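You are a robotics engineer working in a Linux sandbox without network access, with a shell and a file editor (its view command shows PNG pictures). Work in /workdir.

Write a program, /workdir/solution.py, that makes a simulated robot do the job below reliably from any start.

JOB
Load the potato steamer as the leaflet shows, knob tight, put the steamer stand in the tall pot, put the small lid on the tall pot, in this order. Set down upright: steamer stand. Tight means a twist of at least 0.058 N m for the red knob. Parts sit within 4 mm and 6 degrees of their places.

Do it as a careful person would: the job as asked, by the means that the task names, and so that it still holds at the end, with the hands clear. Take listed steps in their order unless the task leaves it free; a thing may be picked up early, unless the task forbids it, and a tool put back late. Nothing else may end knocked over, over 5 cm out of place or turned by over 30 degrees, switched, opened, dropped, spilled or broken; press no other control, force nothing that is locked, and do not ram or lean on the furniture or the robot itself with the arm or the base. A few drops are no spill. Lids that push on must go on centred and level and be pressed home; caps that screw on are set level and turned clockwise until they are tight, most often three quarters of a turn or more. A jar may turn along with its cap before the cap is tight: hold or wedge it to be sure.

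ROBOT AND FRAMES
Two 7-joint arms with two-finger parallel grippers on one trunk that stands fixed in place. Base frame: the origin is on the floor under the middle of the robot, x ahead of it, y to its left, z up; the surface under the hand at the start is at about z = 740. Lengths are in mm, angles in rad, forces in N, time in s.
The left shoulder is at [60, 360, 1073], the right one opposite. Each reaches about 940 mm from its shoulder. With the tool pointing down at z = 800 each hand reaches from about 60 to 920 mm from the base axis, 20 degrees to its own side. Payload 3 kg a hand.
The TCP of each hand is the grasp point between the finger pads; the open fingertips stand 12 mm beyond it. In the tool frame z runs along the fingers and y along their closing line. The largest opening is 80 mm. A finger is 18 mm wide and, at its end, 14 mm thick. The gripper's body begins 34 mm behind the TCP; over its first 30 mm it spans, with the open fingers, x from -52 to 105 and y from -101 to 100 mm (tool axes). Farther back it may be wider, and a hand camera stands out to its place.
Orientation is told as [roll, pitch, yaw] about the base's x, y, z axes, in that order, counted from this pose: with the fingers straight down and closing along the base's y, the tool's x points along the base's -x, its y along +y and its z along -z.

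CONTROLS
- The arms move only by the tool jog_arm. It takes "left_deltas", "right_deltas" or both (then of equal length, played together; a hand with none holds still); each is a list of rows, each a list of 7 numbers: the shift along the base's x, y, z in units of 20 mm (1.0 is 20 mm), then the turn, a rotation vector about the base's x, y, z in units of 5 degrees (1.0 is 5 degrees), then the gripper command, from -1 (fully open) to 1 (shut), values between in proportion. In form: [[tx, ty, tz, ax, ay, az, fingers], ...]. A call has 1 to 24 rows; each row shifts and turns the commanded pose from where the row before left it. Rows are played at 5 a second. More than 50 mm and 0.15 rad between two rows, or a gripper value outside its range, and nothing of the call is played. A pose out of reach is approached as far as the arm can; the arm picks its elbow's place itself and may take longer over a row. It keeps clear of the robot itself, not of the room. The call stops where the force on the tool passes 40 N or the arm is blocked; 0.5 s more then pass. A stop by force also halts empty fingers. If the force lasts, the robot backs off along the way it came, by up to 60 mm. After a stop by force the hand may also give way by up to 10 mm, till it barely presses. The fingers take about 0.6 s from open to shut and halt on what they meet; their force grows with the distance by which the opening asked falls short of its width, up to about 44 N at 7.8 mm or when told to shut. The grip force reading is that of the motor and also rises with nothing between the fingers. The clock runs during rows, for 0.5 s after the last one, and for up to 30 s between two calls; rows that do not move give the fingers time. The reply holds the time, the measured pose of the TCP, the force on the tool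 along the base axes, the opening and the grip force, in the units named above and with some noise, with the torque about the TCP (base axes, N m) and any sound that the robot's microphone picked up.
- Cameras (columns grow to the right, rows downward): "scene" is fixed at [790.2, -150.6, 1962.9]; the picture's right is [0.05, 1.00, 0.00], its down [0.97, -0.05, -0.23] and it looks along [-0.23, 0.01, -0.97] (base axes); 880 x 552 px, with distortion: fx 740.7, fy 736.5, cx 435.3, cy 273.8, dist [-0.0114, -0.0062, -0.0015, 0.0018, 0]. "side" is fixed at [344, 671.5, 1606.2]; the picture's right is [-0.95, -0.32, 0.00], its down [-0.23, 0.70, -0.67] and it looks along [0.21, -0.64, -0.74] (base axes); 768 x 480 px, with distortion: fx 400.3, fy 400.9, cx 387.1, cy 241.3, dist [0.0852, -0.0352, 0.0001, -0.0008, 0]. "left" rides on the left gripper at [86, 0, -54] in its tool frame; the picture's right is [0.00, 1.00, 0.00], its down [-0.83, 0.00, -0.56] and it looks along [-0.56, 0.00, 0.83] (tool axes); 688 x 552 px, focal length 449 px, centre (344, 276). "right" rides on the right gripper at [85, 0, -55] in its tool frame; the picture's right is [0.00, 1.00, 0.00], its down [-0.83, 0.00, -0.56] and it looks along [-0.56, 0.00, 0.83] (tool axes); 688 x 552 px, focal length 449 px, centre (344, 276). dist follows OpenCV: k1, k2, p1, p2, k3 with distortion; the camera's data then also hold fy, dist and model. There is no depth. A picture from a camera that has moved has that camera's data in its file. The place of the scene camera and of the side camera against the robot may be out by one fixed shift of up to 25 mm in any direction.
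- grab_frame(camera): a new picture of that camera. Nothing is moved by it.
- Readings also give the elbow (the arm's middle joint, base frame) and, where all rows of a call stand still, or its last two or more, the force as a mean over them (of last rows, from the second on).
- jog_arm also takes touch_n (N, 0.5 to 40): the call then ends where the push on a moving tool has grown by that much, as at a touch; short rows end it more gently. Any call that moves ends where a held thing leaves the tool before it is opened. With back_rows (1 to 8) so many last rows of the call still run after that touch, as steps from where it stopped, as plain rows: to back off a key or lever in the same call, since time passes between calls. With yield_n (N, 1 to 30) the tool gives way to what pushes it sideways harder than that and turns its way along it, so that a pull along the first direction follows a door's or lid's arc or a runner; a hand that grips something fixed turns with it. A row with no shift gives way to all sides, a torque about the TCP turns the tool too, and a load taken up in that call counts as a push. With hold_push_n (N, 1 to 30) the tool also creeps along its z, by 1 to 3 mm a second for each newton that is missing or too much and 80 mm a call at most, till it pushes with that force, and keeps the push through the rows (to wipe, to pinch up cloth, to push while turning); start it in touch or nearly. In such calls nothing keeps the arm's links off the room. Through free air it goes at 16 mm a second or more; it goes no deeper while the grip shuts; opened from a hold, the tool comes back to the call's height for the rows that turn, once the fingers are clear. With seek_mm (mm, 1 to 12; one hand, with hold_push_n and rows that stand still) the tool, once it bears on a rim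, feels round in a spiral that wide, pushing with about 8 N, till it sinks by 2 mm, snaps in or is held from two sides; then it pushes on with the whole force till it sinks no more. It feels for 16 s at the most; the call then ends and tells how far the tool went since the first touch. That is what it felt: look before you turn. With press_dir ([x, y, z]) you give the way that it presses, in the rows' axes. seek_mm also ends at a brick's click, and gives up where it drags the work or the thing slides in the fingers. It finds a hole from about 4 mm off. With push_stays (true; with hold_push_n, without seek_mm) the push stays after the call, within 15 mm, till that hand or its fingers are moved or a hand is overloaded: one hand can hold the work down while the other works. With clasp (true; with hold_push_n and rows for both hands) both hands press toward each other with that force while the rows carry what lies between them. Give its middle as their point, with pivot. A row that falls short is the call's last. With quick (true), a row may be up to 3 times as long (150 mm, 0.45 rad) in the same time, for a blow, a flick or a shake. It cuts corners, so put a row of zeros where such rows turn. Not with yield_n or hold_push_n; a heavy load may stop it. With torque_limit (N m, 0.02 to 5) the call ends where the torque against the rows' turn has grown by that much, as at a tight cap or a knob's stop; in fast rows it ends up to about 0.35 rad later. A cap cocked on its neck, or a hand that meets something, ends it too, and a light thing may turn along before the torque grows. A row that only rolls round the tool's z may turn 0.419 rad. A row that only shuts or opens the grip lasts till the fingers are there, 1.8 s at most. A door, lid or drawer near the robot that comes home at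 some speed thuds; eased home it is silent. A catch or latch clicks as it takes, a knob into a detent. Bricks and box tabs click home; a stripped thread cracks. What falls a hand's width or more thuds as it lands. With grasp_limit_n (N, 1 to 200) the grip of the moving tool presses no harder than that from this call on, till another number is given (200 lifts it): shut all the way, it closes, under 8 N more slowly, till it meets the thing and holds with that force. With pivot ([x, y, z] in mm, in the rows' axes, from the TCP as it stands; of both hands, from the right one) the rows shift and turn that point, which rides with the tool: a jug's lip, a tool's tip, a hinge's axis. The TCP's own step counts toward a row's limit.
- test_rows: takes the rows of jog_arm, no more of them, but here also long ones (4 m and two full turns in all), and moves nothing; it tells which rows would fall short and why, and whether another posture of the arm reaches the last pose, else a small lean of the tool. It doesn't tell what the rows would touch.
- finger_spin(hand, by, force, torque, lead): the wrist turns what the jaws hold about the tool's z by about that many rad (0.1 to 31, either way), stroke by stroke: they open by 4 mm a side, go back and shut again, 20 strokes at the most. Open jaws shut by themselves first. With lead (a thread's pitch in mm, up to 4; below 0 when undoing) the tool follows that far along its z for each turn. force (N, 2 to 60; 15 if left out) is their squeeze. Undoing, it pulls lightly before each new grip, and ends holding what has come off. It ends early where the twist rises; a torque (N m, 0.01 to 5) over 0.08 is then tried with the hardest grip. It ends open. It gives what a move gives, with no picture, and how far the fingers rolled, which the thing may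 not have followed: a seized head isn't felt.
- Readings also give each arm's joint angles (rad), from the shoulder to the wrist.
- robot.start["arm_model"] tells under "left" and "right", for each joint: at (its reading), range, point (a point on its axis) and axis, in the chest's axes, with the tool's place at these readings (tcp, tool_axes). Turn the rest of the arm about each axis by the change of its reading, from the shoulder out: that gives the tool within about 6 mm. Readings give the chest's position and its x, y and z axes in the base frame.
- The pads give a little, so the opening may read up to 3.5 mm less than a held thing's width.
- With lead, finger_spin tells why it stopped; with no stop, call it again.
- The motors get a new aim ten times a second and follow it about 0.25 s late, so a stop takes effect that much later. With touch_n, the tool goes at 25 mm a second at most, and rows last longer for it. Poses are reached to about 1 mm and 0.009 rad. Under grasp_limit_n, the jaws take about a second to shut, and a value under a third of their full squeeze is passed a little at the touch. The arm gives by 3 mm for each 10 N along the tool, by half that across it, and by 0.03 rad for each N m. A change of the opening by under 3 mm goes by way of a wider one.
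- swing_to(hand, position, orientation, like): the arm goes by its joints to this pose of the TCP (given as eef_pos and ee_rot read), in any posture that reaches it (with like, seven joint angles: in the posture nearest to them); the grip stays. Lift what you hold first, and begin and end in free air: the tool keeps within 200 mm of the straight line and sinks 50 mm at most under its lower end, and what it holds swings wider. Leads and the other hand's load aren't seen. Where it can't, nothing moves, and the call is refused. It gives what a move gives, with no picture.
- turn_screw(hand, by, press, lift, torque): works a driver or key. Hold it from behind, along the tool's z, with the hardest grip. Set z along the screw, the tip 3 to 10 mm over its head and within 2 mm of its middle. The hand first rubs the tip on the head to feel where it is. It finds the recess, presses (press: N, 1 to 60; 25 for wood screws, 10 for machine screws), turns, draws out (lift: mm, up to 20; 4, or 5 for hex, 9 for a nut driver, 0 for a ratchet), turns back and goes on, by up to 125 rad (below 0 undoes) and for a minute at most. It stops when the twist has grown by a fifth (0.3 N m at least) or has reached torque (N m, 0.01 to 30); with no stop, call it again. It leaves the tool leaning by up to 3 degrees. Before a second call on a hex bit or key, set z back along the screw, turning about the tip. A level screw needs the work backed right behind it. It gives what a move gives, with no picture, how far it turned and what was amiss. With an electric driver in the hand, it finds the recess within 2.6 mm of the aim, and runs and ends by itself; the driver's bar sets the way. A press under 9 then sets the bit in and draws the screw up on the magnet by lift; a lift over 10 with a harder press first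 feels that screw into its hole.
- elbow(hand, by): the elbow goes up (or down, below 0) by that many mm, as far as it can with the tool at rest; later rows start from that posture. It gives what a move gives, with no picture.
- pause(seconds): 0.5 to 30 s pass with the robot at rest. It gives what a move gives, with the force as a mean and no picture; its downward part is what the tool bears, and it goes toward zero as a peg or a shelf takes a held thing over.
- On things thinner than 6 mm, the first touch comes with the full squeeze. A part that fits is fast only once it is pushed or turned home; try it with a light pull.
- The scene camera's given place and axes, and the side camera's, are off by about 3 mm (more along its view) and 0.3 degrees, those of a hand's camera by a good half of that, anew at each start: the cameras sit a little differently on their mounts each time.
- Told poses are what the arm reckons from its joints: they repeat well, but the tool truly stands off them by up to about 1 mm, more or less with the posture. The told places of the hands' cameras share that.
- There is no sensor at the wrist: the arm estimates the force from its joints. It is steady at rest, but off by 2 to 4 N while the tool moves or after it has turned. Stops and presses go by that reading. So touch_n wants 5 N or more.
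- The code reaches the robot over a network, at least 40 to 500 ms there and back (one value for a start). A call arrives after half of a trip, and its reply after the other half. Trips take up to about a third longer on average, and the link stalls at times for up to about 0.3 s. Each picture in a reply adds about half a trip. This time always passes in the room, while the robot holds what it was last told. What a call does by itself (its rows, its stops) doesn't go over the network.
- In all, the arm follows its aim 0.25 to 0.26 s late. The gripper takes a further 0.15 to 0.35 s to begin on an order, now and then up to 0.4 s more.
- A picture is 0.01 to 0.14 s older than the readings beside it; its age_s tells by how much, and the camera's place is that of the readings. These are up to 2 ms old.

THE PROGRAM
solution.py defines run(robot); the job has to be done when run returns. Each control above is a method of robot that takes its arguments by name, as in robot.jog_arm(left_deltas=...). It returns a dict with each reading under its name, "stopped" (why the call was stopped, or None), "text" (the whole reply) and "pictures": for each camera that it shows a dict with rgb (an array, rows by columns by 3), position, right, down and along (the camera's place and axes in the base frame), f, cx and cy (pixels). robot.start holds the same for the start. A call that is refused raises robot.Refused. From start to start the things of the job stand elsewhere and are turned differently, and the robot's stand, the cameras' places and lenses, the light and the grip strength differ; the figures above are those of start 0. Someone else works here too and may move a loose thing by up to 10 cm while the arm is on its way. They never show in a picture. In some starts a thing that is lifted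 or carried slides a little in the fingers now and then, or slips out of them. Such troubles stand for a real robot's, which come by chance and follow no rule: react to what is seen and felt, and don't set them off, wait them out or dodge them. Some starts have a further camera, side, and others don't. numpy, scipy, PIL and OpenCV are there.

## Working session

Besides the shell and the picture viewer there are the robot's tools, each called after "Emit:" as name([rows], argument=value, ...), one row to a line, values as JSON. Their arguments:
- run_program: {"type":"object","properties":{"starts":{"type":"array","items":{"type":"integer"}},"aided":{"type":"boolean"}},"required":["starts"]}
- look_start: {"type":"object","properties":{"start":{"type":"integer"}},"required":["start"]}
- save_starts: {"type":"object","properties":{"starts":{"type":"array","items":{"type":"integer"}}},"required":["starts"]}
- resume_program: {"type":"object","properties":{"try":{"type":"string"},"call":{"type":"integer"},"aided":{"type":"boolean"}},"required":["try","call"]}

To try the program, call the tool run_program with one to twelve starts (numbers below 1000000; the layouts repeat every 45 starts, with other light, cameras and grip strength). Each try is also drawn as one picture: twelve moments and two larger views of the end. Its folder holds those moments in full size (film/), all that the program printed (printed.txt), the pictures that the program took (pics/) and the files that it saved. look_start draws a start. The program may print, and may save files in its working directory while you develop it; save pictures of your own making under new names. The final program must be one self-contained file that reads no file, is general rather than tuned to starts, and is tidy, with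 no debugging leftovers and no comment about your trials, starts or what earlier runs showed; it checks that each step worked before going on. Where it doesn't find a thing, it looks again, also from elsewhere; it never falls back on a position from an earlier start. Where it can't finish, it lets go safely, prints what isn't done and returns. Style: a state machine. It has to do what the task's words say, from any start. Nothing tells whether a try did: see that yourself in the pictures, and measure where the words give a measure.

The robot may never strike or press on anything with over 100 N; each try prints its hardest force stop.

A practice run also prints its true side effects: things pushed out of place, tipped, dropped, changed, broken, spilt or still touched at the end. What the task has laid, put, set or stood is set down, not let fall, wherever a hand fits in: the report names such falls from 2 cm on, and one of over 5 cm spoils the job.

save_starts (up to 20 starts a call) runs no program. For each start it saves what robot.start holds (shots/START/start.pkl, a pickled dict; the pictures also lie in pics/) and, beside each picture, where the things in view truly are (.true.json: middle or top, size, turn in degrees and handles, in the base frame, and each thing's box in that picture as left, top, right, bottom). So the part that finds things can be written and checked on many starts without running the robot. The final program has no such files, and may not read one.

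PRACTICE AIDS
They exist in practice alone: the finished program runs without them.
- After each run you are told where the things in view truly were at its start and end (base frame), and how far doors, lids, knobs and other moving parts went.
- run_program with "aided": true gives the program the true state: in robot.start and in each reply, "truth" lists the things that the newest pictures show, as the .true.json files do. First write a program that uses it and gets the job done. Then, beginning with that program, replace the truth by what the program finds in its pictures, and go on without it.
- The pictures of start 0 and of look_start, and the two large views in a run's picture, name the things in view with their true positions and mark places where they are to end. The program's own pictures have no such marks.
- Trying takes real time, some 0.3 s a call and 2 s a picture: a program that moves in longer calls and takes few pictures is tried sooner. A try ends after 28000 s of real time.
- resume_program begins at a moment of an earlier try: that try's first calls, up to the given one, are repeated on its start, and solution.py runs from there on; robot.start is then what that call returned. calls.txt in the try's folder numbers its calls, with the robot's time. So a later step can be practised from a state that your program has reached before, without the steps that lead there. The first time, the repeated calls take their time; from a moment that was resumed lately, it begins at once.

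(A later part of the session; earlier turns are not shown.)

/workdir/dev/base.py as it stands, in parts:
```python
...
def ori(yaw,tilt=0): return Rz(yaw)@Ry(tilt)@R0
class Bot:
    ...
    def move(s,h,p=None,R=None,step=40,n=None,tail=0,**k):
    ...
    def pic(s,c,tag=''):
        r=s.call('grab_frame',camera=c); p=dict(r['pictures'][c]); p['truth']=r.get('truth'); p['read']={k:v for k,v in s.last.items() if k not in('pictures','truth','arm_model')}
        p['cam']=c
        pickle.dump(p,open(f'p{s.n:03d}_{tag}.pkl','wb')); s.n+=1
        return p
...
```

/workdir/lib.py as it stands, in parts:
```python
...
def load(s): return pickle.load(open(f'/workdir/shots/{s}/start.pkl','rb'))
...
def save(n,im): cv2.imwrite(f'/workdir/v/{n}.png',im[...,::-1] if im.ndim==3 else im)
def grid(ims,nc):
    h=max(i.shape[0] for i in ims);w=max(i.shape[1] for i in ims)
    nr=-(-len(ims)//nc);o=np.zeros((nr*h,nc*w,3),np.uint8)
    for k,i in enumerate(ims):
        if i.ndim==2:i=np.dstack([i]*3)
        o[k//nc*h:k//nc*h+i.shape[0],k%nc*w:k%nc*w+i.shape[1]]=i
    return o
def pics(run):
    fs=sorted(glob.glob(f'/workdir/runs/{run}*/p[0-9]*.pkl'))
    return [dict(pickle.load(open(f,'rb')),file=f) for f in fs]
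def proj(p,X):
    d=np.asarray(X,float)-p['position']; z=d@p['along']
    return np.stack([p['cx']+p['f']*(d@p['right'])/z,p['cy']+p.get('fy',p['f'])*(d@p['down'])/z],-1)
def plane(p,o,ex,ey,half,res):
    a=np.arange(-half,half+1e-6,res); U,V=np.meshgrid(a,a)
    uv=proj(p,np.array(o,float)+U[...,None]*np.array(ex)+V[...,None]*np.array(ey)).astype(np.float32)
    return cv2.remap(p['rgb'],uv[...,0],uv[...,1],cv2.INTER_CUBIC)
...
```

Emit:
resume_program(try="006_start1", call=134, aided=true)

```text
start 1: the program ran to its end; ended at 550 s after 41 calls; force stops 0; side effects: none; picture: runs/010_start1/film.png
truly, at the start (base frame, mm): steamer stand middle [591.0, 64.0, 819.0], turned 17.0 degrees; steaming plate middle [460.0, 415.0, 765.0], turned -90.0 degrees; scrubbed potato middle [443.0, -60.0, 758.0], turned -177.0 degrees; scrubbed potato middle [424.0, -4.0, 754.0], turned -153.0 degrees; scrubbed potato middle [358.0, -148.0, 754.0], turned -114.0 degrees; steaming plate middle [460.0, 245.0, 765.0], turned -90.0 degrees; scrubbed potato middle [412.0, 102.0, 754.0], turned -174.0 degrees; scrubbed potato middle [460.0, -125.0, 758.0], turned -82.0 degrees; scrubbed potato middle [521.0, -187.0, 758.0], turned 67.0 degrees; steaming plate middle [620.0, 415.0, 765.0], turned -90.0 degrees; scrubbed potato middle [360.0, -13.0, 754.0], turned 112.0 degrees; scrubbed potato middle [377.0, -230.0, 754.0], turned -67.0 degrees; scrubbed potato middle [711.0, 78.0, 754.0], turned -20.0 degrees; red knob middle [683.0, 205.0, 757.0], turned -101.0 degrees; tall pot middle [568.0, -365.0, 824.0], turned -98.0 degrees; small lid middle [670.0, -140.0, 771.0], turned -90.0 degrees
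truly, at the end (base frame, mm): steamer stand middle [595.0, 64.0, 819.0], turned -54.0 degrees; steaming plate middle [596.0, 64.0, 781.0], turned -67.0 degrees; scrubbed potato middle [439.0, -52.0, 758.0], turned -176.0 degrees; scrubbed potato middle [355.0, -146.0, 754.0], turned -113.0 degrees; steaming plate middle [596.0, 64.0, 823.0], turned 169.0 degrees; scrubbed potato middle [636.0, 79.0, 776.0], turned 45.0 degrees; scrubbed potato middle [456.0, -118.0, 758.0], turned -83.0 degrees; scrubbed potato middle [517.0, -180.0, 758.0], turned 68.0 degrees; steaming plate middle [596.0, 64.0, 865.0], turned -72.0 degrees; scrubbed potato middle [360.0, -13.0, 754.0], turned 112.0 degrees; scrubbed potato middle [377.0, -230.0, 754.0], turned -67.0 degrees; scrubbed potato middle [711.0, 78.0, 754.0], turned -20.0 degrees; red knob middle [595.0, 64.0, 899.0], turned 137.0 degrees; tall pot middle [568.0, -365.0, 824.0], turned -98.0 degrees; small lid middle [670.0, -140.0, 771.0], turned -90.0 degrees; potato tray middle [456.0, -116.0, 746.0], turned -90.0 degrees
0 909.6 117 [-2.2, 2.8, 5.3] 0.09 45.3 [(6.0, 740.0), (140.0, 889.0)]
shut 910.2 100 [1.7, -0.5, -3.3] -0.43 29.2 [(6.0, 740.0), (140.0, 889.0)]
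turned 910.0 -170 [-1.5, 4.0, 5.6] 0.02 29.2 [(1.0, 741.0), (-130.0, 889.0)]
open 909.8 -170 [-3.1, 3.6, 5.1] 0.02 45.3 [(1.0, 740.0), (-130.0, 888.0)]
shut 908.7 100 [0.8, -0.2, -7.5] -0.54 29.2 [(1.0, 740.0), (-130.0, 888.0)]
turned 908.2 -170 [-3.8, 5.4, 5.3] -0.03 29.2 [(-14.0, 740.0), (-40.0, 888.0)]
open 908.3 -170 [-2.5, 4.5, 5.5] 0.01 45.3 [(-14.0, 740.0), (-40.0, 887.0)]
shut 908.8 100 [3.7, 0.7, -4.2] -0.52 29.2 [(-14.0, 740.0), (-41.0, 887.0)]
turned 907.9 -170 [-2.9, 3.6, 7.1] 0.14 29.2 [(-15.0, 740.0), (49.0, 887.0)]
open 908.0 -170 [-3.6, 4.2, 5.8] 0.22 45.1 [(-15.0, 740.0), (49.0, 886.0)]
shut 906.7 100 [2.8, 0.6, -4.4] -0.54 29.2 [(-15.0, 740.0), (47.0, 887.0)]
push 906.8 100 [-0.3, 0.8, 1.3] -0.47 29.2 [(-15.0, 740.0), (47.0, 887.0)]
0 906.7 85 [0.7, 2.5, 0.0] -0.34 29.2 [(-15.0, 740.0), (32.0, 887.0)]
1 906.6 70 [-0.3, 1.4, 1.5] -0.5 29.2 [(-15.0, 740.0), (17.0, 887.0)]
2 906.4 55 [-1.1, 1.7, 1.6] -0.35 29.2 [(-15.0, 740.0), (2.0, 886.0)]
3 906.2 40 [-0.4, 0.4, 3.3] -0.25 29.2 [(-16.0, 740.0), (-13.0, 886.0)]
4 906.2 25 [0.1, 2.9, 4.4] -0.25 29.2 [(-16.0, 740.0), (-29.0, 886.0)]
5 906.1 10 [1.1, 1.7, 1.4] -0.42 29.2 [(-16.0, 740.0), (-44.0, 886.0)]
6 906.0 -5 [-0.9, -0.6, 4.9] -0.19 29.2 [(-16.0, 740.0), (-59.0, 886.0)]
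7 906.0 -20 [0.4, 0.8, 5.0] -0.03 29.2 [(-16.0, 740.0), (-73.0, 886.0)]
8 905.9 -35 [-1.9, 0.4, 5.9] -0.02 29.2 [(-16.0, 740.0), (-88.0, 886.0)]
9 906.0 -50 [-1.7, 1.7, 6.0] -0.14 29.2 [(-15.0, 740.0), (-104.0, 886.0)]
10 905.9 -65 [0.0, 3.7, 5.6] -0.22 29.2 [(-15.0, 740.0), (-119.0, 886.0)]
11 905.8 -80 [-0.2, 4.0, 7.8] 0.0 29.2 [(-15.0, 740.0), (-133.0, 886.0)]
12 905.6 -95 [-4.2, 1.9, 7.7] 0.08 29.2 [(-15.0, 740.0), (-149.0, 886.0)]
13 905.5 -110 [-2.8, 4.1, 9.5] 0.1 29.2 [(-17.0, 740.0), (-164.0, 886.0)]
14 905.6 -125 [-2.7, 2.8, 10.8] 0.11 29.2 [(-17.0, 740.0), (-178.0, 886.0)]
15 905.6 -140 [-1.4, 4.4, 10.6] 0.19 29.2 [(-28.0, 740.0), (166.0, 886.0)]
16 905.6 -155 [-2.9, 1.5, 11.2] 0.25 29.2 [(-42.0, 740.0), (151.0, 886.0)]
17 905.5 -170 [-3.0, 4.2, 11.5] 0.07 29.2 [(-54.0, 740.0), (137.0, 886.0)]
open 905.6 -170 [-2.2, 4.3, 6.9] -0.06 45.1 [(-54.0, 740.0), (137.0, 886.0)]
```

```bash
cd /workdir; cat > dev/cal1.py <<'E'
import sys;sys.path.insert(0,'/workdir')
from lib import *
from scipy.optimize import least_squares
from scipy.spatial.transform import Rotation as Rot
from scipy import ndimage as ndi
def dots(p,c,yaw,z=746.5):
    out=[]
    for k in range(3):
        a=np.radians(yaw+90+120*k); o=np.array([c[0]+43*np.cos(a),c[1]+43*np.sin(a),z])
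        g=np.log(plane(p,o,[1,0,0],[0,1,0],16,.2).astype(np.float32).mean(2)+5)
        d=cv2.GaussianBlur(g,(0,0),7)-cv2.GaussianBlur(g,(0,0),2.5)
        sh=[ndi.shift(d,(-6.2*np.sin(b)/.2,-6.2*np.cos(b)/.2),order=1) for b in a+np.radians(30+60*np.arange(6))]+[d]
        s=np.mean(sh,0)+np.min(sh,0); s[:45]=s[-45:]=0;s[:,:45]=s[:,-45:]=0
        i,j=np.unravel_index(s.argmax(),s.shape)
        X=o+[j*.2-16,i*.2-16,0]
        out.append((proj(p,X),np.min(sh,0)[i,j]))
    return out
def run(P,c,yaw):
    obs=[]
    for p in P:
        for k,(uv,s) in enumerate(dots(p,c,yaw)):
            if s>.08: obs.append((p,k,uv))
    def res(x):
        r=[]
        for p,k,uv in obs:
            A=np.array([p['right'],p['down'],p['along']])
            q=Rot.from_rotvec(x[3:6]/1000).apply(A@(x[7+3*k:10+3*k]-p['position'])-x[:3])
            r+=list(np.array([p['cx'],p['cy']])+p['f']*(1+x[6]/100)*q[:2]/q[2]-uv)
        return np.r_[r,x[:7]*.02]
    x0=np.r_[np.zeros(7),np.tile([*c,746],3)]
    s=least_squares(res,x0); np.set_printoptions(precision=2,suppress=True,linewidth=150)
    print(len(obs),s.x[:7],s.x[7:].reshape(3,3),s.x[7:].reshape(3,3).mean(0),s.fun[:-7].std())
    print(np.sqrt(np.diag(np.linalg.inv(s.jac.T@s.jac)))[:7]*s.fun[:-7].std())
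P=pics('004')
run(P[:8],[460,415],-90)
run(P[1:5],[460,415],-90)
ims=[load(s)['pictures'][h]['rgb'][370:530] for s in range(0,12) for h in ['left']]
save('a',grid([np.hstack([i[:,30:200],i[:,490:660]]) for i in ims],4))
E
python3 dev/cal1.py
```

```text
20 [-0.06  0.71  3.65  0.52  1.33 -4.36 -0.52] [[502.91 415.67 745.5 ]
 [438.45 453.22 745.63]
 [438.16 378.62 745.42]] [459.84 415.84 745.52] 0.17143092641214822
[0.11 0.15 0.67 0.59 0.51 0.98 0.41]
11 [ 0.42  4.17  4.38  4.6   3.39 -0.27 -1.28] [[501.66 415.81 753.79]
 [438.96 452.07 753.92]
 [438.85 379.58 753.76]] [459.82 415.82 753.82] 0.15247451936443976
[0.84 5.19 4.12 2.   4.4  6.21 0.83]
```

View /workdir/v/a.png

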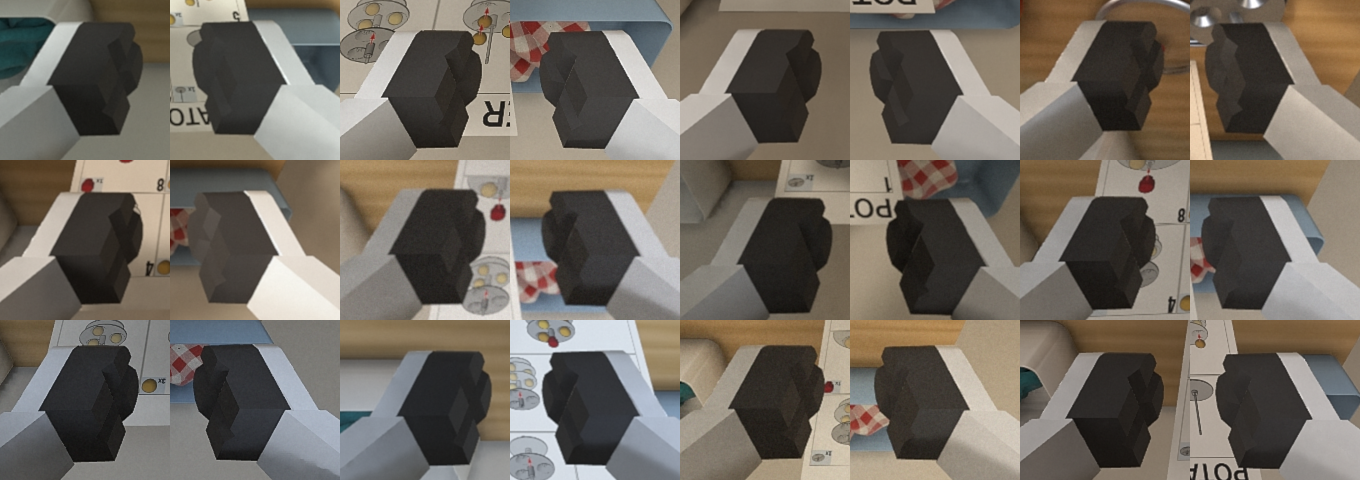

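```bash
cd /workdir; cat > dev/e5.py <<'E'
def run(robot):
    b=Bot(robot)
    for x,tilt in ((440,34),(620,22)):
        for h,y in (('left',260),('right',-330)):
            b.move(h,[x,y,1130],ori(0,tilt),tail=1);b.pic(h,'survey')
E
cat dev/base.py dev/e5.py > solution.py
```

```text
(no output)
```

Emit:
run_program(starts=[2,3,7,9,20,22], aided=true)

```text
start 2: the program ran to its end; ended at 9 s after 8 calls; force stops 0; side effects: none; picture: runs/011_start2/film.png
truly, at the start (base frame, mm): steamer stand middle [448.0, 65.0, 819.0], turned -100.0 degrees; steaming plate middle [360.0, 415.0, 765.0], turned -90.0 degrees; scrubbed potato middle [369.0, -59.0, 758.0], turned 145.0 degrees; scrubbed potato middle [308.0, -125.0, 758.0], turned 137.0 degrees; scrubbed potato middle [423.0, -116.0, 758.0], turned 80.0 degrees; steaming plate middle [324.0, 254.0, 765.0], turned -90.0 degrees; scrubbed potato middle [257.0, -32.0, 754.0], turned 97.0 degrees; scrubbed potato middle [260.0, -189.0, 754.0], turned -101.0 degrees; scrubbed potato middle [360.0, -177.0, 758.0], turned -35.0 degrees; steaming plate middle [520.0, 415.0, 765.0], turned -90.0 degrees; scrubbed potato middle [587.0, 6.0, 754.0], turned -2.0 degrees; scrubbed potato middle [583.0, 65.0, 754.0], turned 24.0 degrees; scrubbed potato middle [330.0, 67.0, 754.0], turned -166.0 degrees; red knob middle [254.0, 381.0, 753.0], turned 54.0 degrees; tall pot middle [434.0, -429.0, 824.0], turned -146.0 degrees; small lid middle [650.0, -148.0, 771.0], turned -3.0 degrees
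truly, at the end (base frame, mm): steamer stand middle [448.0, 65.0, 819.0], turned -100.0 degrees; steaming plate middle [360.0, 415.0, 765.0], turned -90.0 degrees; scrubbed potato middle [369.0, -59.0, 758.0], turned 145.0 degrees; scrubbed potato middle [308.0, -125.0, 758.0], turned 137.0 degrees; scrubbed potato middle [423.0, -116.0, 758.0], turned 80.0 degrees; steaming plate middle [324.0, 254.0, 765.0], turned -90.0 degrees; scrubbed potato middle [257.0, -32.0, 754.0], turned 97.0 degrees; scrubbed potato middle [260.0, -189.0, 754.0], turned -101.0 degrees; scrubbed potato middle [360.0, -177.0, 758.0], turned -35.0 degrees; steaming plate middle [520.0, 415.0, 765.0], turned -90.0 degrees; scrubbed potato middle [587.0, 6.0, 754.0], turned -2.0 degrees; scrubbed potato middle [583.0, 65.0, 754.0], turned 24.0 degrees; scrubbed potato middle [330.0, 67.0, 754.0], turned -166.0 degrees; red knob middle [254.0, 381.0, 753.0], turned 54.0 degrees; tall pot middle [434.0, -429.0, 824.0], turned -146.0 degrees; small lid middle [650.0, -148.0, 771.0], turned -3.0 degrees

start 3: the program ran to its end; ended at 9 s after 8 calls; force stops 0; side effects: none; picture: runs/011_start3/film.png
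truly, at the start (base frame, mm): steamer stand middle [701.0, -54.0, 819.0], turned -86.0 degrees; steaming plate middle [589.0, 306.0, 765.0], turned -88.0 degrees; scrubbed potato middle [596.0, -206.0, 758.0], turned -115.0 degrees; scrubbed potato middle [507.0, -216.0, 754.0], turned 47.0 degrees; scrubbed potato middle [568.0, -30.0, 754.0], turned 41.0 degrees; steaming plate middle [597.0, 136.0, 765.0], turned -88.0 degrees; scrubbed potato middle [508.0, -25.0, 754.0], turned -172.0 degrees; scrubbed potato middle [552.0, -285.0, 758.0], turned -154.0 degrees; scrubbed potato middle [593.0, -101.0, 754.0], turned -91.0 degrees; steaming plate middle [758.0, 322.0, 765.0], turned -176.0 degrees; scrubbed potato middle [545.0, -413.0, 754.0], turned -60.0 degrees; scrubbed potato middle [826.0, -69.0, 754.0], turned 162.0 degrees; scrubbed potato middle [614.0, -337.0, 754.0], turned -58.0 degrees; red knob middle [799.0, 161.0, 757.0], turned -147.0 degrees; tall pot middle [721.0, -516.0, 824.0], turned -179.0 degrees; small lid middle [820.0, -240.0, 771.0], turned -90.0 degrees
truly, at the end (base frame, mm): steamer stand middle [701.0, -54.0, 819.0], turned -86.0 degrees; steaming plate middle [589.0, 306.0, 765.0], turned -88.0 degrees; scrubbed potato middle [596.0, -206.0, 758.0], turned -115.0 degrees; scrubbed potato middle [507.0, -216.0, 754.0], turned 47.0 degrees; scrubbed potato middle [568.0, -30.0, 754.0], turned 41.0 degrees; steaming plate middle [597.0, 136.0, 765.0], turned -88.0 degrees; scrubbed potato middle [508.0, -25.0, 754.0], turned -172.0 degrees; scrubbed potato middle [552.0, -285.0, 758.0], turned -154.0 degrees; scrubbed potato middle [593.0, -101.0, 754.0], turned -91.0 degrees; steaming plate middle [758.0, 322.0, 765.0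], turned -176.0 degrees; scrubbed potato middle [545.0, -413.0, 754.0], turned -60.0 degrees; scrubbed potato middle [826.0, -69.0, 754.0], turned 162.0 degrees; scrubbed potato middle [614.0, -337.0, 754.0], turned -58.0 degrees; red knob middle [799.0, 161.0, 757.0], turned -147.0 degrees; tall pot middle [721.0, -516.0, 824.0], turned -179.0 degrees; small lid middle [820.0, -240.0, 771.0], turned -90.0 degrees

start 7: the program ran to its end; ended at 8 s after 8 calls; force stops 0; side effects: none; picture: runs/011_start7/film.png
truly, at the start (base frame, mm): steamer stand middle [736.0, 26.0, 819.0], turned -79.0 degrees; steaming plate middle [610.0, 365.0, 765.0], turned -90.0 degrees; scrubbed potato middle [522.0, -46.0, 754.0], turned -81.0 degrees; scrubbed potato middle [509.0, -203.0, 754.0], turned 148.0 degrees; scrubbed potato middle [507.0, -306.0, 754.0], turned 91.0 degrees; steaming plate middle [610.0, 195.0, 765.0], turned -90.0 degrees; scrubbed potato middle [576.0, 52.0, 754.0], turned -38.0 degrees; scrubbed potato middle [514.0, 42.0, 754.0], turned 12.0 degrees; scrubbed potato middle [569.0, -236.0, 758.0], turned 101.0 degrees; steaming plate middle [770.0, 365.0, 765.0], turned -90.0 degrees; scrubbed potato middle [783.0, -342.0, 754.0], turned -176.0 degrees; scrubbed potato middle [835.0, 7.0, 754.0], turned 93.0 degrees; scrubbed potato middle [627.0, -34.0, 754.0], turned -103.0 degrees; red knob middle [744.0, 152.0, 757.0], turned -17.0 degrees; tall pot middle [641.0, -457.0, 824.0], turned -2.0 degrees; small lid middle [820.0, -190.0, 771.0], turned -90.0 degrees
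truly, at the end (base frame, mm): steamer stand middle [736.0, 26.0, 819.0], turned -79.0 degrees; steaming plate middle [610.0, 365.0, 765.0], turned -90.0 degrees; scrubbed potato middle [522.0, -46.0, 754.0], turned -81.0 degrees; scrubbed potato middle [509.0, -203.0, 754.0], turned 148.0 degrees; scrubbed potato middle [507.0, -306.0, 754.0], turned 91.0 degrees; steaming plate middle [610.0, 195.0, 765.0], turned -90.0 degrees; scrubbed potato middle [576.0, 52.0, 754.0], turned -38.0 degrees; scrubbed potato middle [514.0, 42.0, 754.0], turned 12.0 degrees; scrubbed potato middle [569.0, -236.0, 758.0], turned 101.0 degrees; steaming plate middle [770.0, 365.0, 765.0], turned -90.0 degrees; scrubbed potato middle [783.0, -342.0, 754.0], turned -176.0 degrees; scrubbed potato middle [835.0, 7.0, 754.0], turned 93.0 degrees; scrubbed potato middle [627.0, -34.0, 754.0], turned -103.0 degrees; red knob middle [744.0, 152.0, 757.0], turned -17.0 degrees; tall pot middle [641.0, -457.0, 824.0], turned -2.0 degrees; small lid middle [820.0, -190.0, 771.0], turned -90.0 degrees

start 9: the program ran to its end; ended at 8 s after 8 calls; force stops 0; side effects: none; picture: runs/011_start9/film.png
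truly, at the start (base frame, mm): steamer stand middle [448.0, 43.0, 819.0], turned -91.0 degrees; steaming plate middle [425.0, 526.0, 763.0], turned 37.0 degrees; scrubbed potato middle [273.0, 102.0, 754.0], turned -161.0 degrees; scrubbed potato middle [331.0, 104.0, 754.0], turned -67.0 degrees; scrubbed potato middle [419.0, -126.0, 758.0], turned -156.0 degrees; steaming plate middle [364.0, 255.0, 765.0], turned -91.0 degrees; scrubbed potato middle [269.0, -286.0, 754.0], turned -143.0 degrees; scrubbed potato middle [380.0, -62.0, 758.0], turned 77.0 degrees; scrubbed potato middle [288.0, -18.0, 754.0], turned 103.0 degrees; steaming plate middle [527.0, 325.0, 765.0], turned -1.0 degrees; scrubbed potato middle [580.0, 111.0, 754.0], turned 113.0 degrees; scrubbed potato middle [285.0, 44.0, 754.0], turned -61.0 degrees; scrubbed potato middle [251.0, -82.0, 754.0], turned 65.0 degrees; red knob middle [603.0, 50.0, 753.0], turned -108.0 degrees; tall pot middle [451.0, -390.0, 824.0], turned -97.0 degrees; small lid middle [570.0, -140.0, 771.0], turned -90.0 degrees
truly, at the end (base frame, mm): steamer stand middle [448.0, 43.0, 819.0], turned -91.0 degrees; steaming plate middle [425.0, 526.0, 763.0], turned 37.0 degrees; scrubbed potato middle [273.0, 102.0, 754.0], turned -161.0 degrees; scrubbed potato middle [331.0, 104.0, 754.0], turned -67.0 degrees; scrubbed potato middle [419.0, -126.0, 758.0], turned -156.0 degrees; steaming plate middle [364.0, 255.0, 765.0], turned -91.0 degrees; scrubbed potato middle [269.0, -286.0, 754.0], turned -143.0 degrees; scrubbed potato middle [380.0, -62.0, 758.0], turned 77.0 degrees; scrubbed potato middle [288.0, -18.0, 754.0], turned 103.0 degrees; steaming plate middle [527.0, 325.0, 765.0], turned -1.0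 degrees; scrubbed potato middle [580.0, 111.0, 754.0], turned 113.0 degrees; scrubbed potato middle [285.0, 44.0, 754.0], turned -61.0 degrees; scrubbed potato middle [251.0, -82.0, 754.0], turned 65.0 degrees; red knob middle [603.0, 50.0, 753.0], turned -108.0 degrees; tall pot middle [451.0, -390.0, 824.0], turned -97.0 degrees; small lid middle [570.0, -140.0, 771.0], turned -90.0 degrees

start 20: the program ran to its end; ended at 8 s after 8 calls; force stops 0; side effects: none; picture: runs/011_start20/film.png
truly, at the start (base frame, mm): steamer stand middle [671.0, 52.0, 819.0], turned -85.0 degrees; steaming plate middle [540.0, 417.0, 766.0], turned -10.0 degrees; scrubbed potato middle [493.0, -97.0, 758.0], turned -158.0 degrees; scrubbed potato middle [608.0, -186.0, 758.0], turned 43.0 degrees; scrubbed potato middle [508.0, -177.0, 758.0], turned -176.0 degrees; steaming plate middle [569.0, 228.0, 765.0], turned -86.0 degrees; scrubbed potato middle [463.0, -285.0, 754.0], turned -93.0 degrees; scrubbed potato middle [560.0, -125.0, 758.0], turned -82.0 degrees; scrubbed potato middle [779.0, 68.0, 754.0], turned 71.0 degrees; steaming plate middle [740.0, 373.0, 766.0], turned -76.0 degrees; scrubbed potato middle [477.0, -3.0, 754.0], turned 44.0 degrees; scrubbed potato middle [548.0, 9.0, 754.0], turned -116.0 degrees; scrubbed potato middle [546.0, 92.0, 754.0], turned 71.0 degrees; red knob middle [773.0, 11.0, 753.0], turned 106.0 degrees; tall pot middle [608.0, -395.0, 824.0], turned -7.0 degrees; small lid middle [770.0, -140.0, 771.0], turned -90.0 degrees
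truly, at the end (base frame, mm): steamer stand middle [671.0, 52.0, 819.0], turned -85.0 degrees; steaming plate middle [540.0, 417.0, 766.0], turned -10.0 degrees; scrubbed potato middle [493.0, -97.0, 758.0], turned -158.0 degrees; scrubbed potato middle [608.0, -186.0, 758.0], turned 43.0 degrees; scrubbed potato middle [508.0, -177.0, 758.0], turned -176.0 degrees; steaming plate middle [569.0, 228.0, 765.0], turned -86.0 degrees; scrubbed potato middle [463.0, -285.0, 754.0], turned -93.0 degrees; scrubbed potato middle [560.0, -125.0, 758.0], turned -82.0 degrees; scrubbed potato middle [779.0, 68.0, 754.0], turned 71.0 degrees; steaming plate middle [740.0, 373.0, 766.0], turned -76.0 degrees; scrubbed potato middle [477.0, -3.0, 754.0], turned 44.0 degrees; scrubbed potato middle [548.0, 9.0, 754.0], turned -116.0 degrees; scrubbed potato middle [546.0, 92.0, 754.0], turned 71.0 degrees; red knob middle [773.0, 11.0, 753.0], turned 106.0 degrees; tall pot middle [608.0, -395.0, 824.0], turned -7.0 degrees; small lid middle [770.0, -140.0, 771.0], turned -90.0 degrees

start 22: the program ran to its end; ended at 9 s after 8 calls; force stops 0; side effects: none; picture: runs/011_start22/film.png
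truly, at the start (base frame, mm): steamer stand middle [658.0, 24.0, 819.0], turned -84.0 degrees; steaming plate middle [539.0, 399.0, 765.0], turned 35.0 degrees; scrubbed potato middle [785.0, 44.0, 754.0], turned 9.0 degrees; scrubbed potato middle [477.0, -19.0, 754.0], turned -178.0 degrees; scrubbed potato middle [471.0, -363.0, 754.0], turned -135.0 degrees; steaming plate middle [567.0, 203.0, 765.0], turned -92.0 degrees; scrubbed potato middle [558.0, -165.0, 758.0], turned 80.0 degrees; scrubbed potato middle [518.0, 66.0, 754.0], turned -77.0 degrees; scrubbed potato middle [492.0, -214.0, 758.0], turned -61.0 degrees; steaming plate middle [733.0, 367.0, 765.0], turned -92.0 degrees; scrubbed potato middle [556.0, -32.0, 754.0], turned -9.0 degrees; scrubbed potato middle [763.0, -15.0, 754.0], turned -85.0 degrees; scrubbed potato middle [618.0, -199.0, 758.0], turned -20.0 degrees; red knob middle [714.0, 151.0, 757.0], turned 7.0 degrees; tall pot middle [698.0, -458.0, 824.0], turned 42.0 degrees; small lid middle [770.0, -190.0, 771.0], turned -90.0 degrees
truly, at the end (base frame, mm): steamer stand middle [658.0, 24.0, 819.0], turned -84.0 degrees; steaming plate middle [539.0, 399.0, 765.0], turned 35.0 degrees; scrubbed potato middle [785.0, 44.0, 754.0], turned 9.0 degrees; scrubbed potato middle [477.0, -19.0, 754.0], turned -178.0 degrees; scrubbed potato middle [471.0, -363.0, 754.0], turned -135.0 degrees; steaming plate middle [567.0, 203.0, 765.0], turned -92.0 degrees; scrubbed potato middle [558.0, -165.0, 758.0], turned 80.0 degrees; scrubbed potato middle [518.0, 66.0, 754.0], turned -77.0 degrees; scrubbed potato middle [492.0, -214.0, 758.0], turned -61.0 degrees; steaming plate middle [733.0, 367.0, 765.0], turned -92.0 degrees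; scrubbed potato middle [556.0, -32.0, 754.0], turned -9.0 degrees; scrubbed potato middle [763.0, -15.0, 754.0], turned -85.0 degrees; scrubbed potato middle [618.0, -199.0, 758.0], turned -20.0 degrees; red knob middle [714.0, 151.0, 757.0], turned 7.0 degrees; tall pot middle [698.0, -458.0, 824.0], turned 42.0 degrees; small lid middle [770.0, -190.0, 771.0], turned -90.0 degrees
```

```bash
cd /workdir; ls -ld --time-style=full-iso runs/011*/p00[03]* | cut -c30-; python3 -c "
from lib import *
P=pics('011_start3')+pics('011_start9')
save('a',cv2.resize(grid([p['rgb'] for p in P],4),None,fx=.66,fy=.66,interpolation=cv2.INTER_AREA))
p=pics('004')[1]
im=cv2.resize(p['rgb'][390:530,70:190],None,fx=6,fy=6,interpolation=cv2.INTER_CUBIC)
for a in range(70,190,10): cv2.line(im,((a-70)*6+3,0),((a-70)*6+3,999),(0,120,0));cv2.putText(im,str(a),((a-70)*6+4,10),0,.4,(255,0,0))
for a in range(390,530,10): cv2.line(im,(0,(a-390)*6+3),(999,(a-390)*6+3),(0,120,0));cv2.putText(im,str(a),(0,(a-390)*6+14),0,.4,(255,0,0))
save('b',im)
from scipy.spatial.transform import Rotation as Rot
for s in range(5):
    d=load(s);p=d['pictures']['left'];R=Rot.from_euler('xyz',d['left_ee_rot']).as_matrix()@np.diag([-1,1,-1])
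    print(((p['position']-d['left_eef_pos'])@R).round(1),(p['along']@R).round(3),p['f'],p['cx'],p['cy'],p['rgb'].shape,p.get('dist'))
"
```

```text
845 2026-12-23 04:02:07.748321460 +0000 runs/011_start2/p000_survey.pkl
921 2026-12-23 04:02:13.385430567 +0000 runs/011_start2/p003_survey.pkl
833 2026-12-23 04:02:07.365870460 +0000 runs/011_start20/p000_survey.pkl
922 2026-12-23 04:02:12.666722480 +0000 runs/011_start20/p003_survey.pkl
860 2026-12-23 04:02:07.601285586 +0000 runs/011_start22/p000_survey.pkl
914 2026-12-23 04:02:13.391076931 +0000 runs/011_start22/p003_survey.pkl
841 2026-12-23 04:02:29.559138173 +0000 runs/011_start3/p000_survey.pkl
928 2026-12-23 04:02:34.766745658 +0000 runs/011_start3/p003_survey.pkl
848 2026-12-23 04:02:09.012096438 +0000 runs/011_start7/p000_survey.pkl
920 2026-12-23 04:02:14.814557442 +0000 runs/011_start7/p003_survey.pkl
838 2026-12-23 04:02:30.342564345 +0000 runs/011_start9/p000_survey.pkl
920 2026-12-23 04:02:35.540576989 +0000 runs/011_start9/p003_survey.pkl
[ 85.8   0.  -53.4] [-0.562  0.001  0.827] 449.4 344.0 276.0 (552, 688, 3) None
[ 85.    0.3 -53.7] [-0.563  0.001  0.826] 449.4 344.0 276.0 (552, 688, 3) None
[ 84.9   0.4 -54.2] [-0.562  0.001  0.827] 449.4 344.0 276.0 (552, 688, 3) None
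[ 85.    0.4 -54.1] [-0.562 -0.001  0.828] 449.4 344.0 276.0 (552, 688, 3) None
[ 85.6  -0.4 -54. ] [-0.563 -0.     0.827] 449.4 344.0 276.0 (552, 688, 3) None
```

View /workdir/v/a.png

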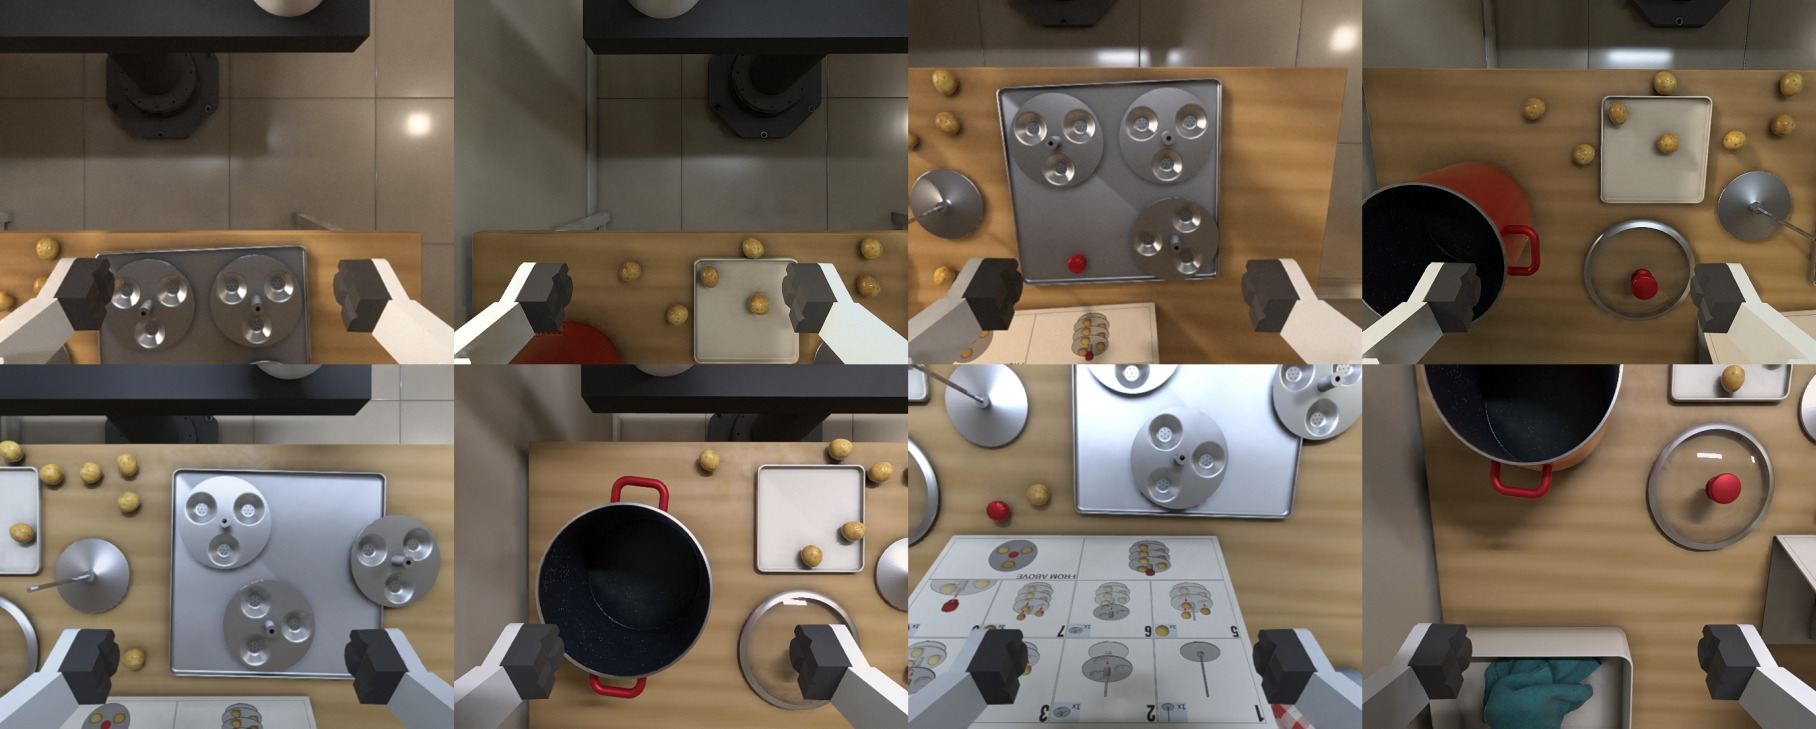

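View /workdir/v/b.png

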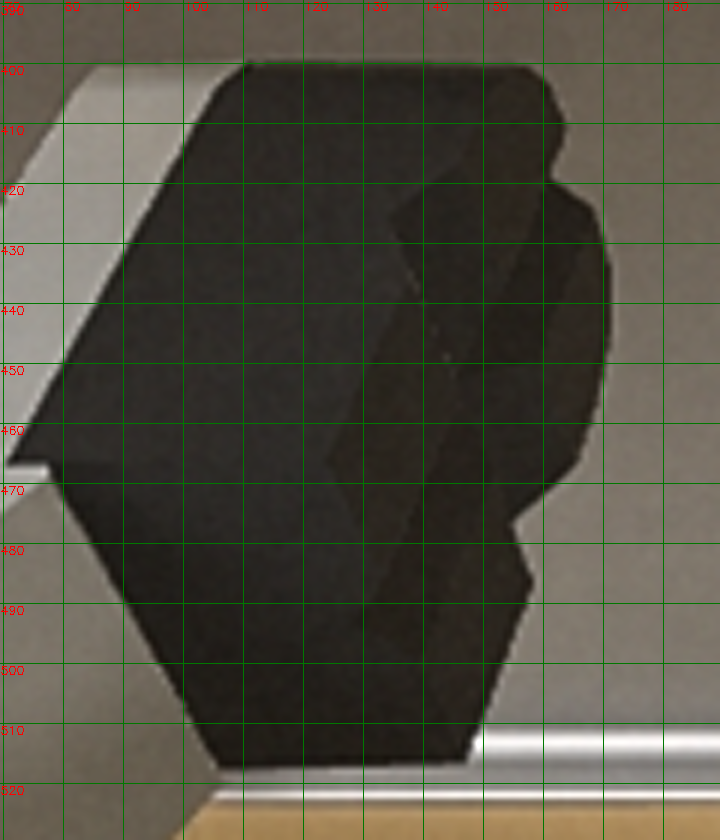

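```bash
cd /workdir; python3 - <<'E'
s=open('dev/cal1.py').read()
s=s.replace("np.array([p['cx'],p['cy']])+p['f']*(1+x[6]/100)","np.array([p['cx'],p['cy']])-.5+p['f']").replace("*s.fun[:-7].std())","*s.fun[:-7].std());return s.x")
s=s[:s.index("run(P[:8]")]+'''
x=run(P[:8],[460,415],-90)
p=P[1];r=p['read'];R=Rot.from_euler('xyz',r['left_ee_rot']).as_matrix()@np.diag([-1,1,-1]);T=np.array(r['left_eef_pos'])
for q in P[:8]:
    rr=q['read'];RR=Rot.from_euler('xyz',rr['left_ee_rot']).as_matrix()@np.diag([-1,1,-1]);print((q['position']-rr['left_eef_pos'])@RR,1000*q['along']@RR,1000*q['right']@RR,rr['left_finger_gap'])
A=np.array([p['right'],p['down'],p['along']]);o=(p['position']+x[:3]@A-T)@R;A=Rot.from_rotvec(x[3:6]/1000).as_matrix()@A@R
def back(u,v,ax,val):
    d=np.array([(u-343.5)/p['f'],(v-275.5)/p['f'],1])@A
    return o+d*(val-o[ax])/d[ax]
for u,v,ax,val in [(112,400,0,8.7),(155,400.5,0,8.7),(105,405,0,8.7),(72,465,0,8.7),(78,469,0,8.7),(105,516,0,-8.3),(107,517.5,0,-8.7),(146,516.7,0,-8.7),(148,515,0,-8.7),(158,487,0,-8.7)]: print(u,v,back(u,v,ax,val))
'''
open('dev/cal2.py','w').write(s)
E
python3 dev/cal2.py
```

```text
20 [-0.04  0.8   2.83 -0.89  2.49 -4.3  -0.  ] [[502.84 415.66 745.55]
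 [438.47 453.18 745.67]
 [438.19 378.66 745.46]] [459.83 415.83 745.56] 0.17595822915152104
[0.11 0.13 0.22 0.52 0.52 1.   8.8 ]
[ 84.31   0.6  -54.3 ] [-562.99    1.5   826.46] [   0.18 1000.     -1.69] 80.0
[ 84.89   0.33 -54.04] [-561.89    1.03  827.15] [  -0.41 1000.     -1.6 ] 80.0
[ 84.78   0.17 -54.18] [-563.32   -0.43  826.3 ] [ -0.39 999.96   0.1 ] 80.0
[ 85.46  -0.3  -54.22] [-560.69    1.09  828.09] [  0.24 999.99  -1.1 ] 80.0
[ 85.03  -0.55 -54.17] [-561.69   -0.68  827.41] [  0.19 999.97   1.  ] 80.0
[ 84.75  -0.04 -53.99] [-561.76    0.62  827.31] [   0.02 1000.     -0.61] 80.0
[ 84.74   0.53 -54.25] [-560.6     1.64  828.07] [  1.31 999.99  -1.04] 49.9
[ 84.64   0.16 -53.98] [-560.79    1.09  827.94] [   1.07 1000.03   -0.66] 17.7
112 400 [  8.7  -48.34  11.04]
155 400.5 [  8.7  -39.29  10.85]
105 405 [  8.7  -49.23   9.74]
72 465 [  8.7  -49.27  -3.87]
78 469 [  8.7  -47.79  -4.67]
105 516 [ -8.3  -48.31  -4.16]
107 517.5 [ -8.7  -47.98  -4.26]
146 516.7 [ -8.7  -40.13  -4.13]
148 515 [ -8.7  -39.84  -3.79]
158 487 [ -8.7  -39.84   2.2 ]
```

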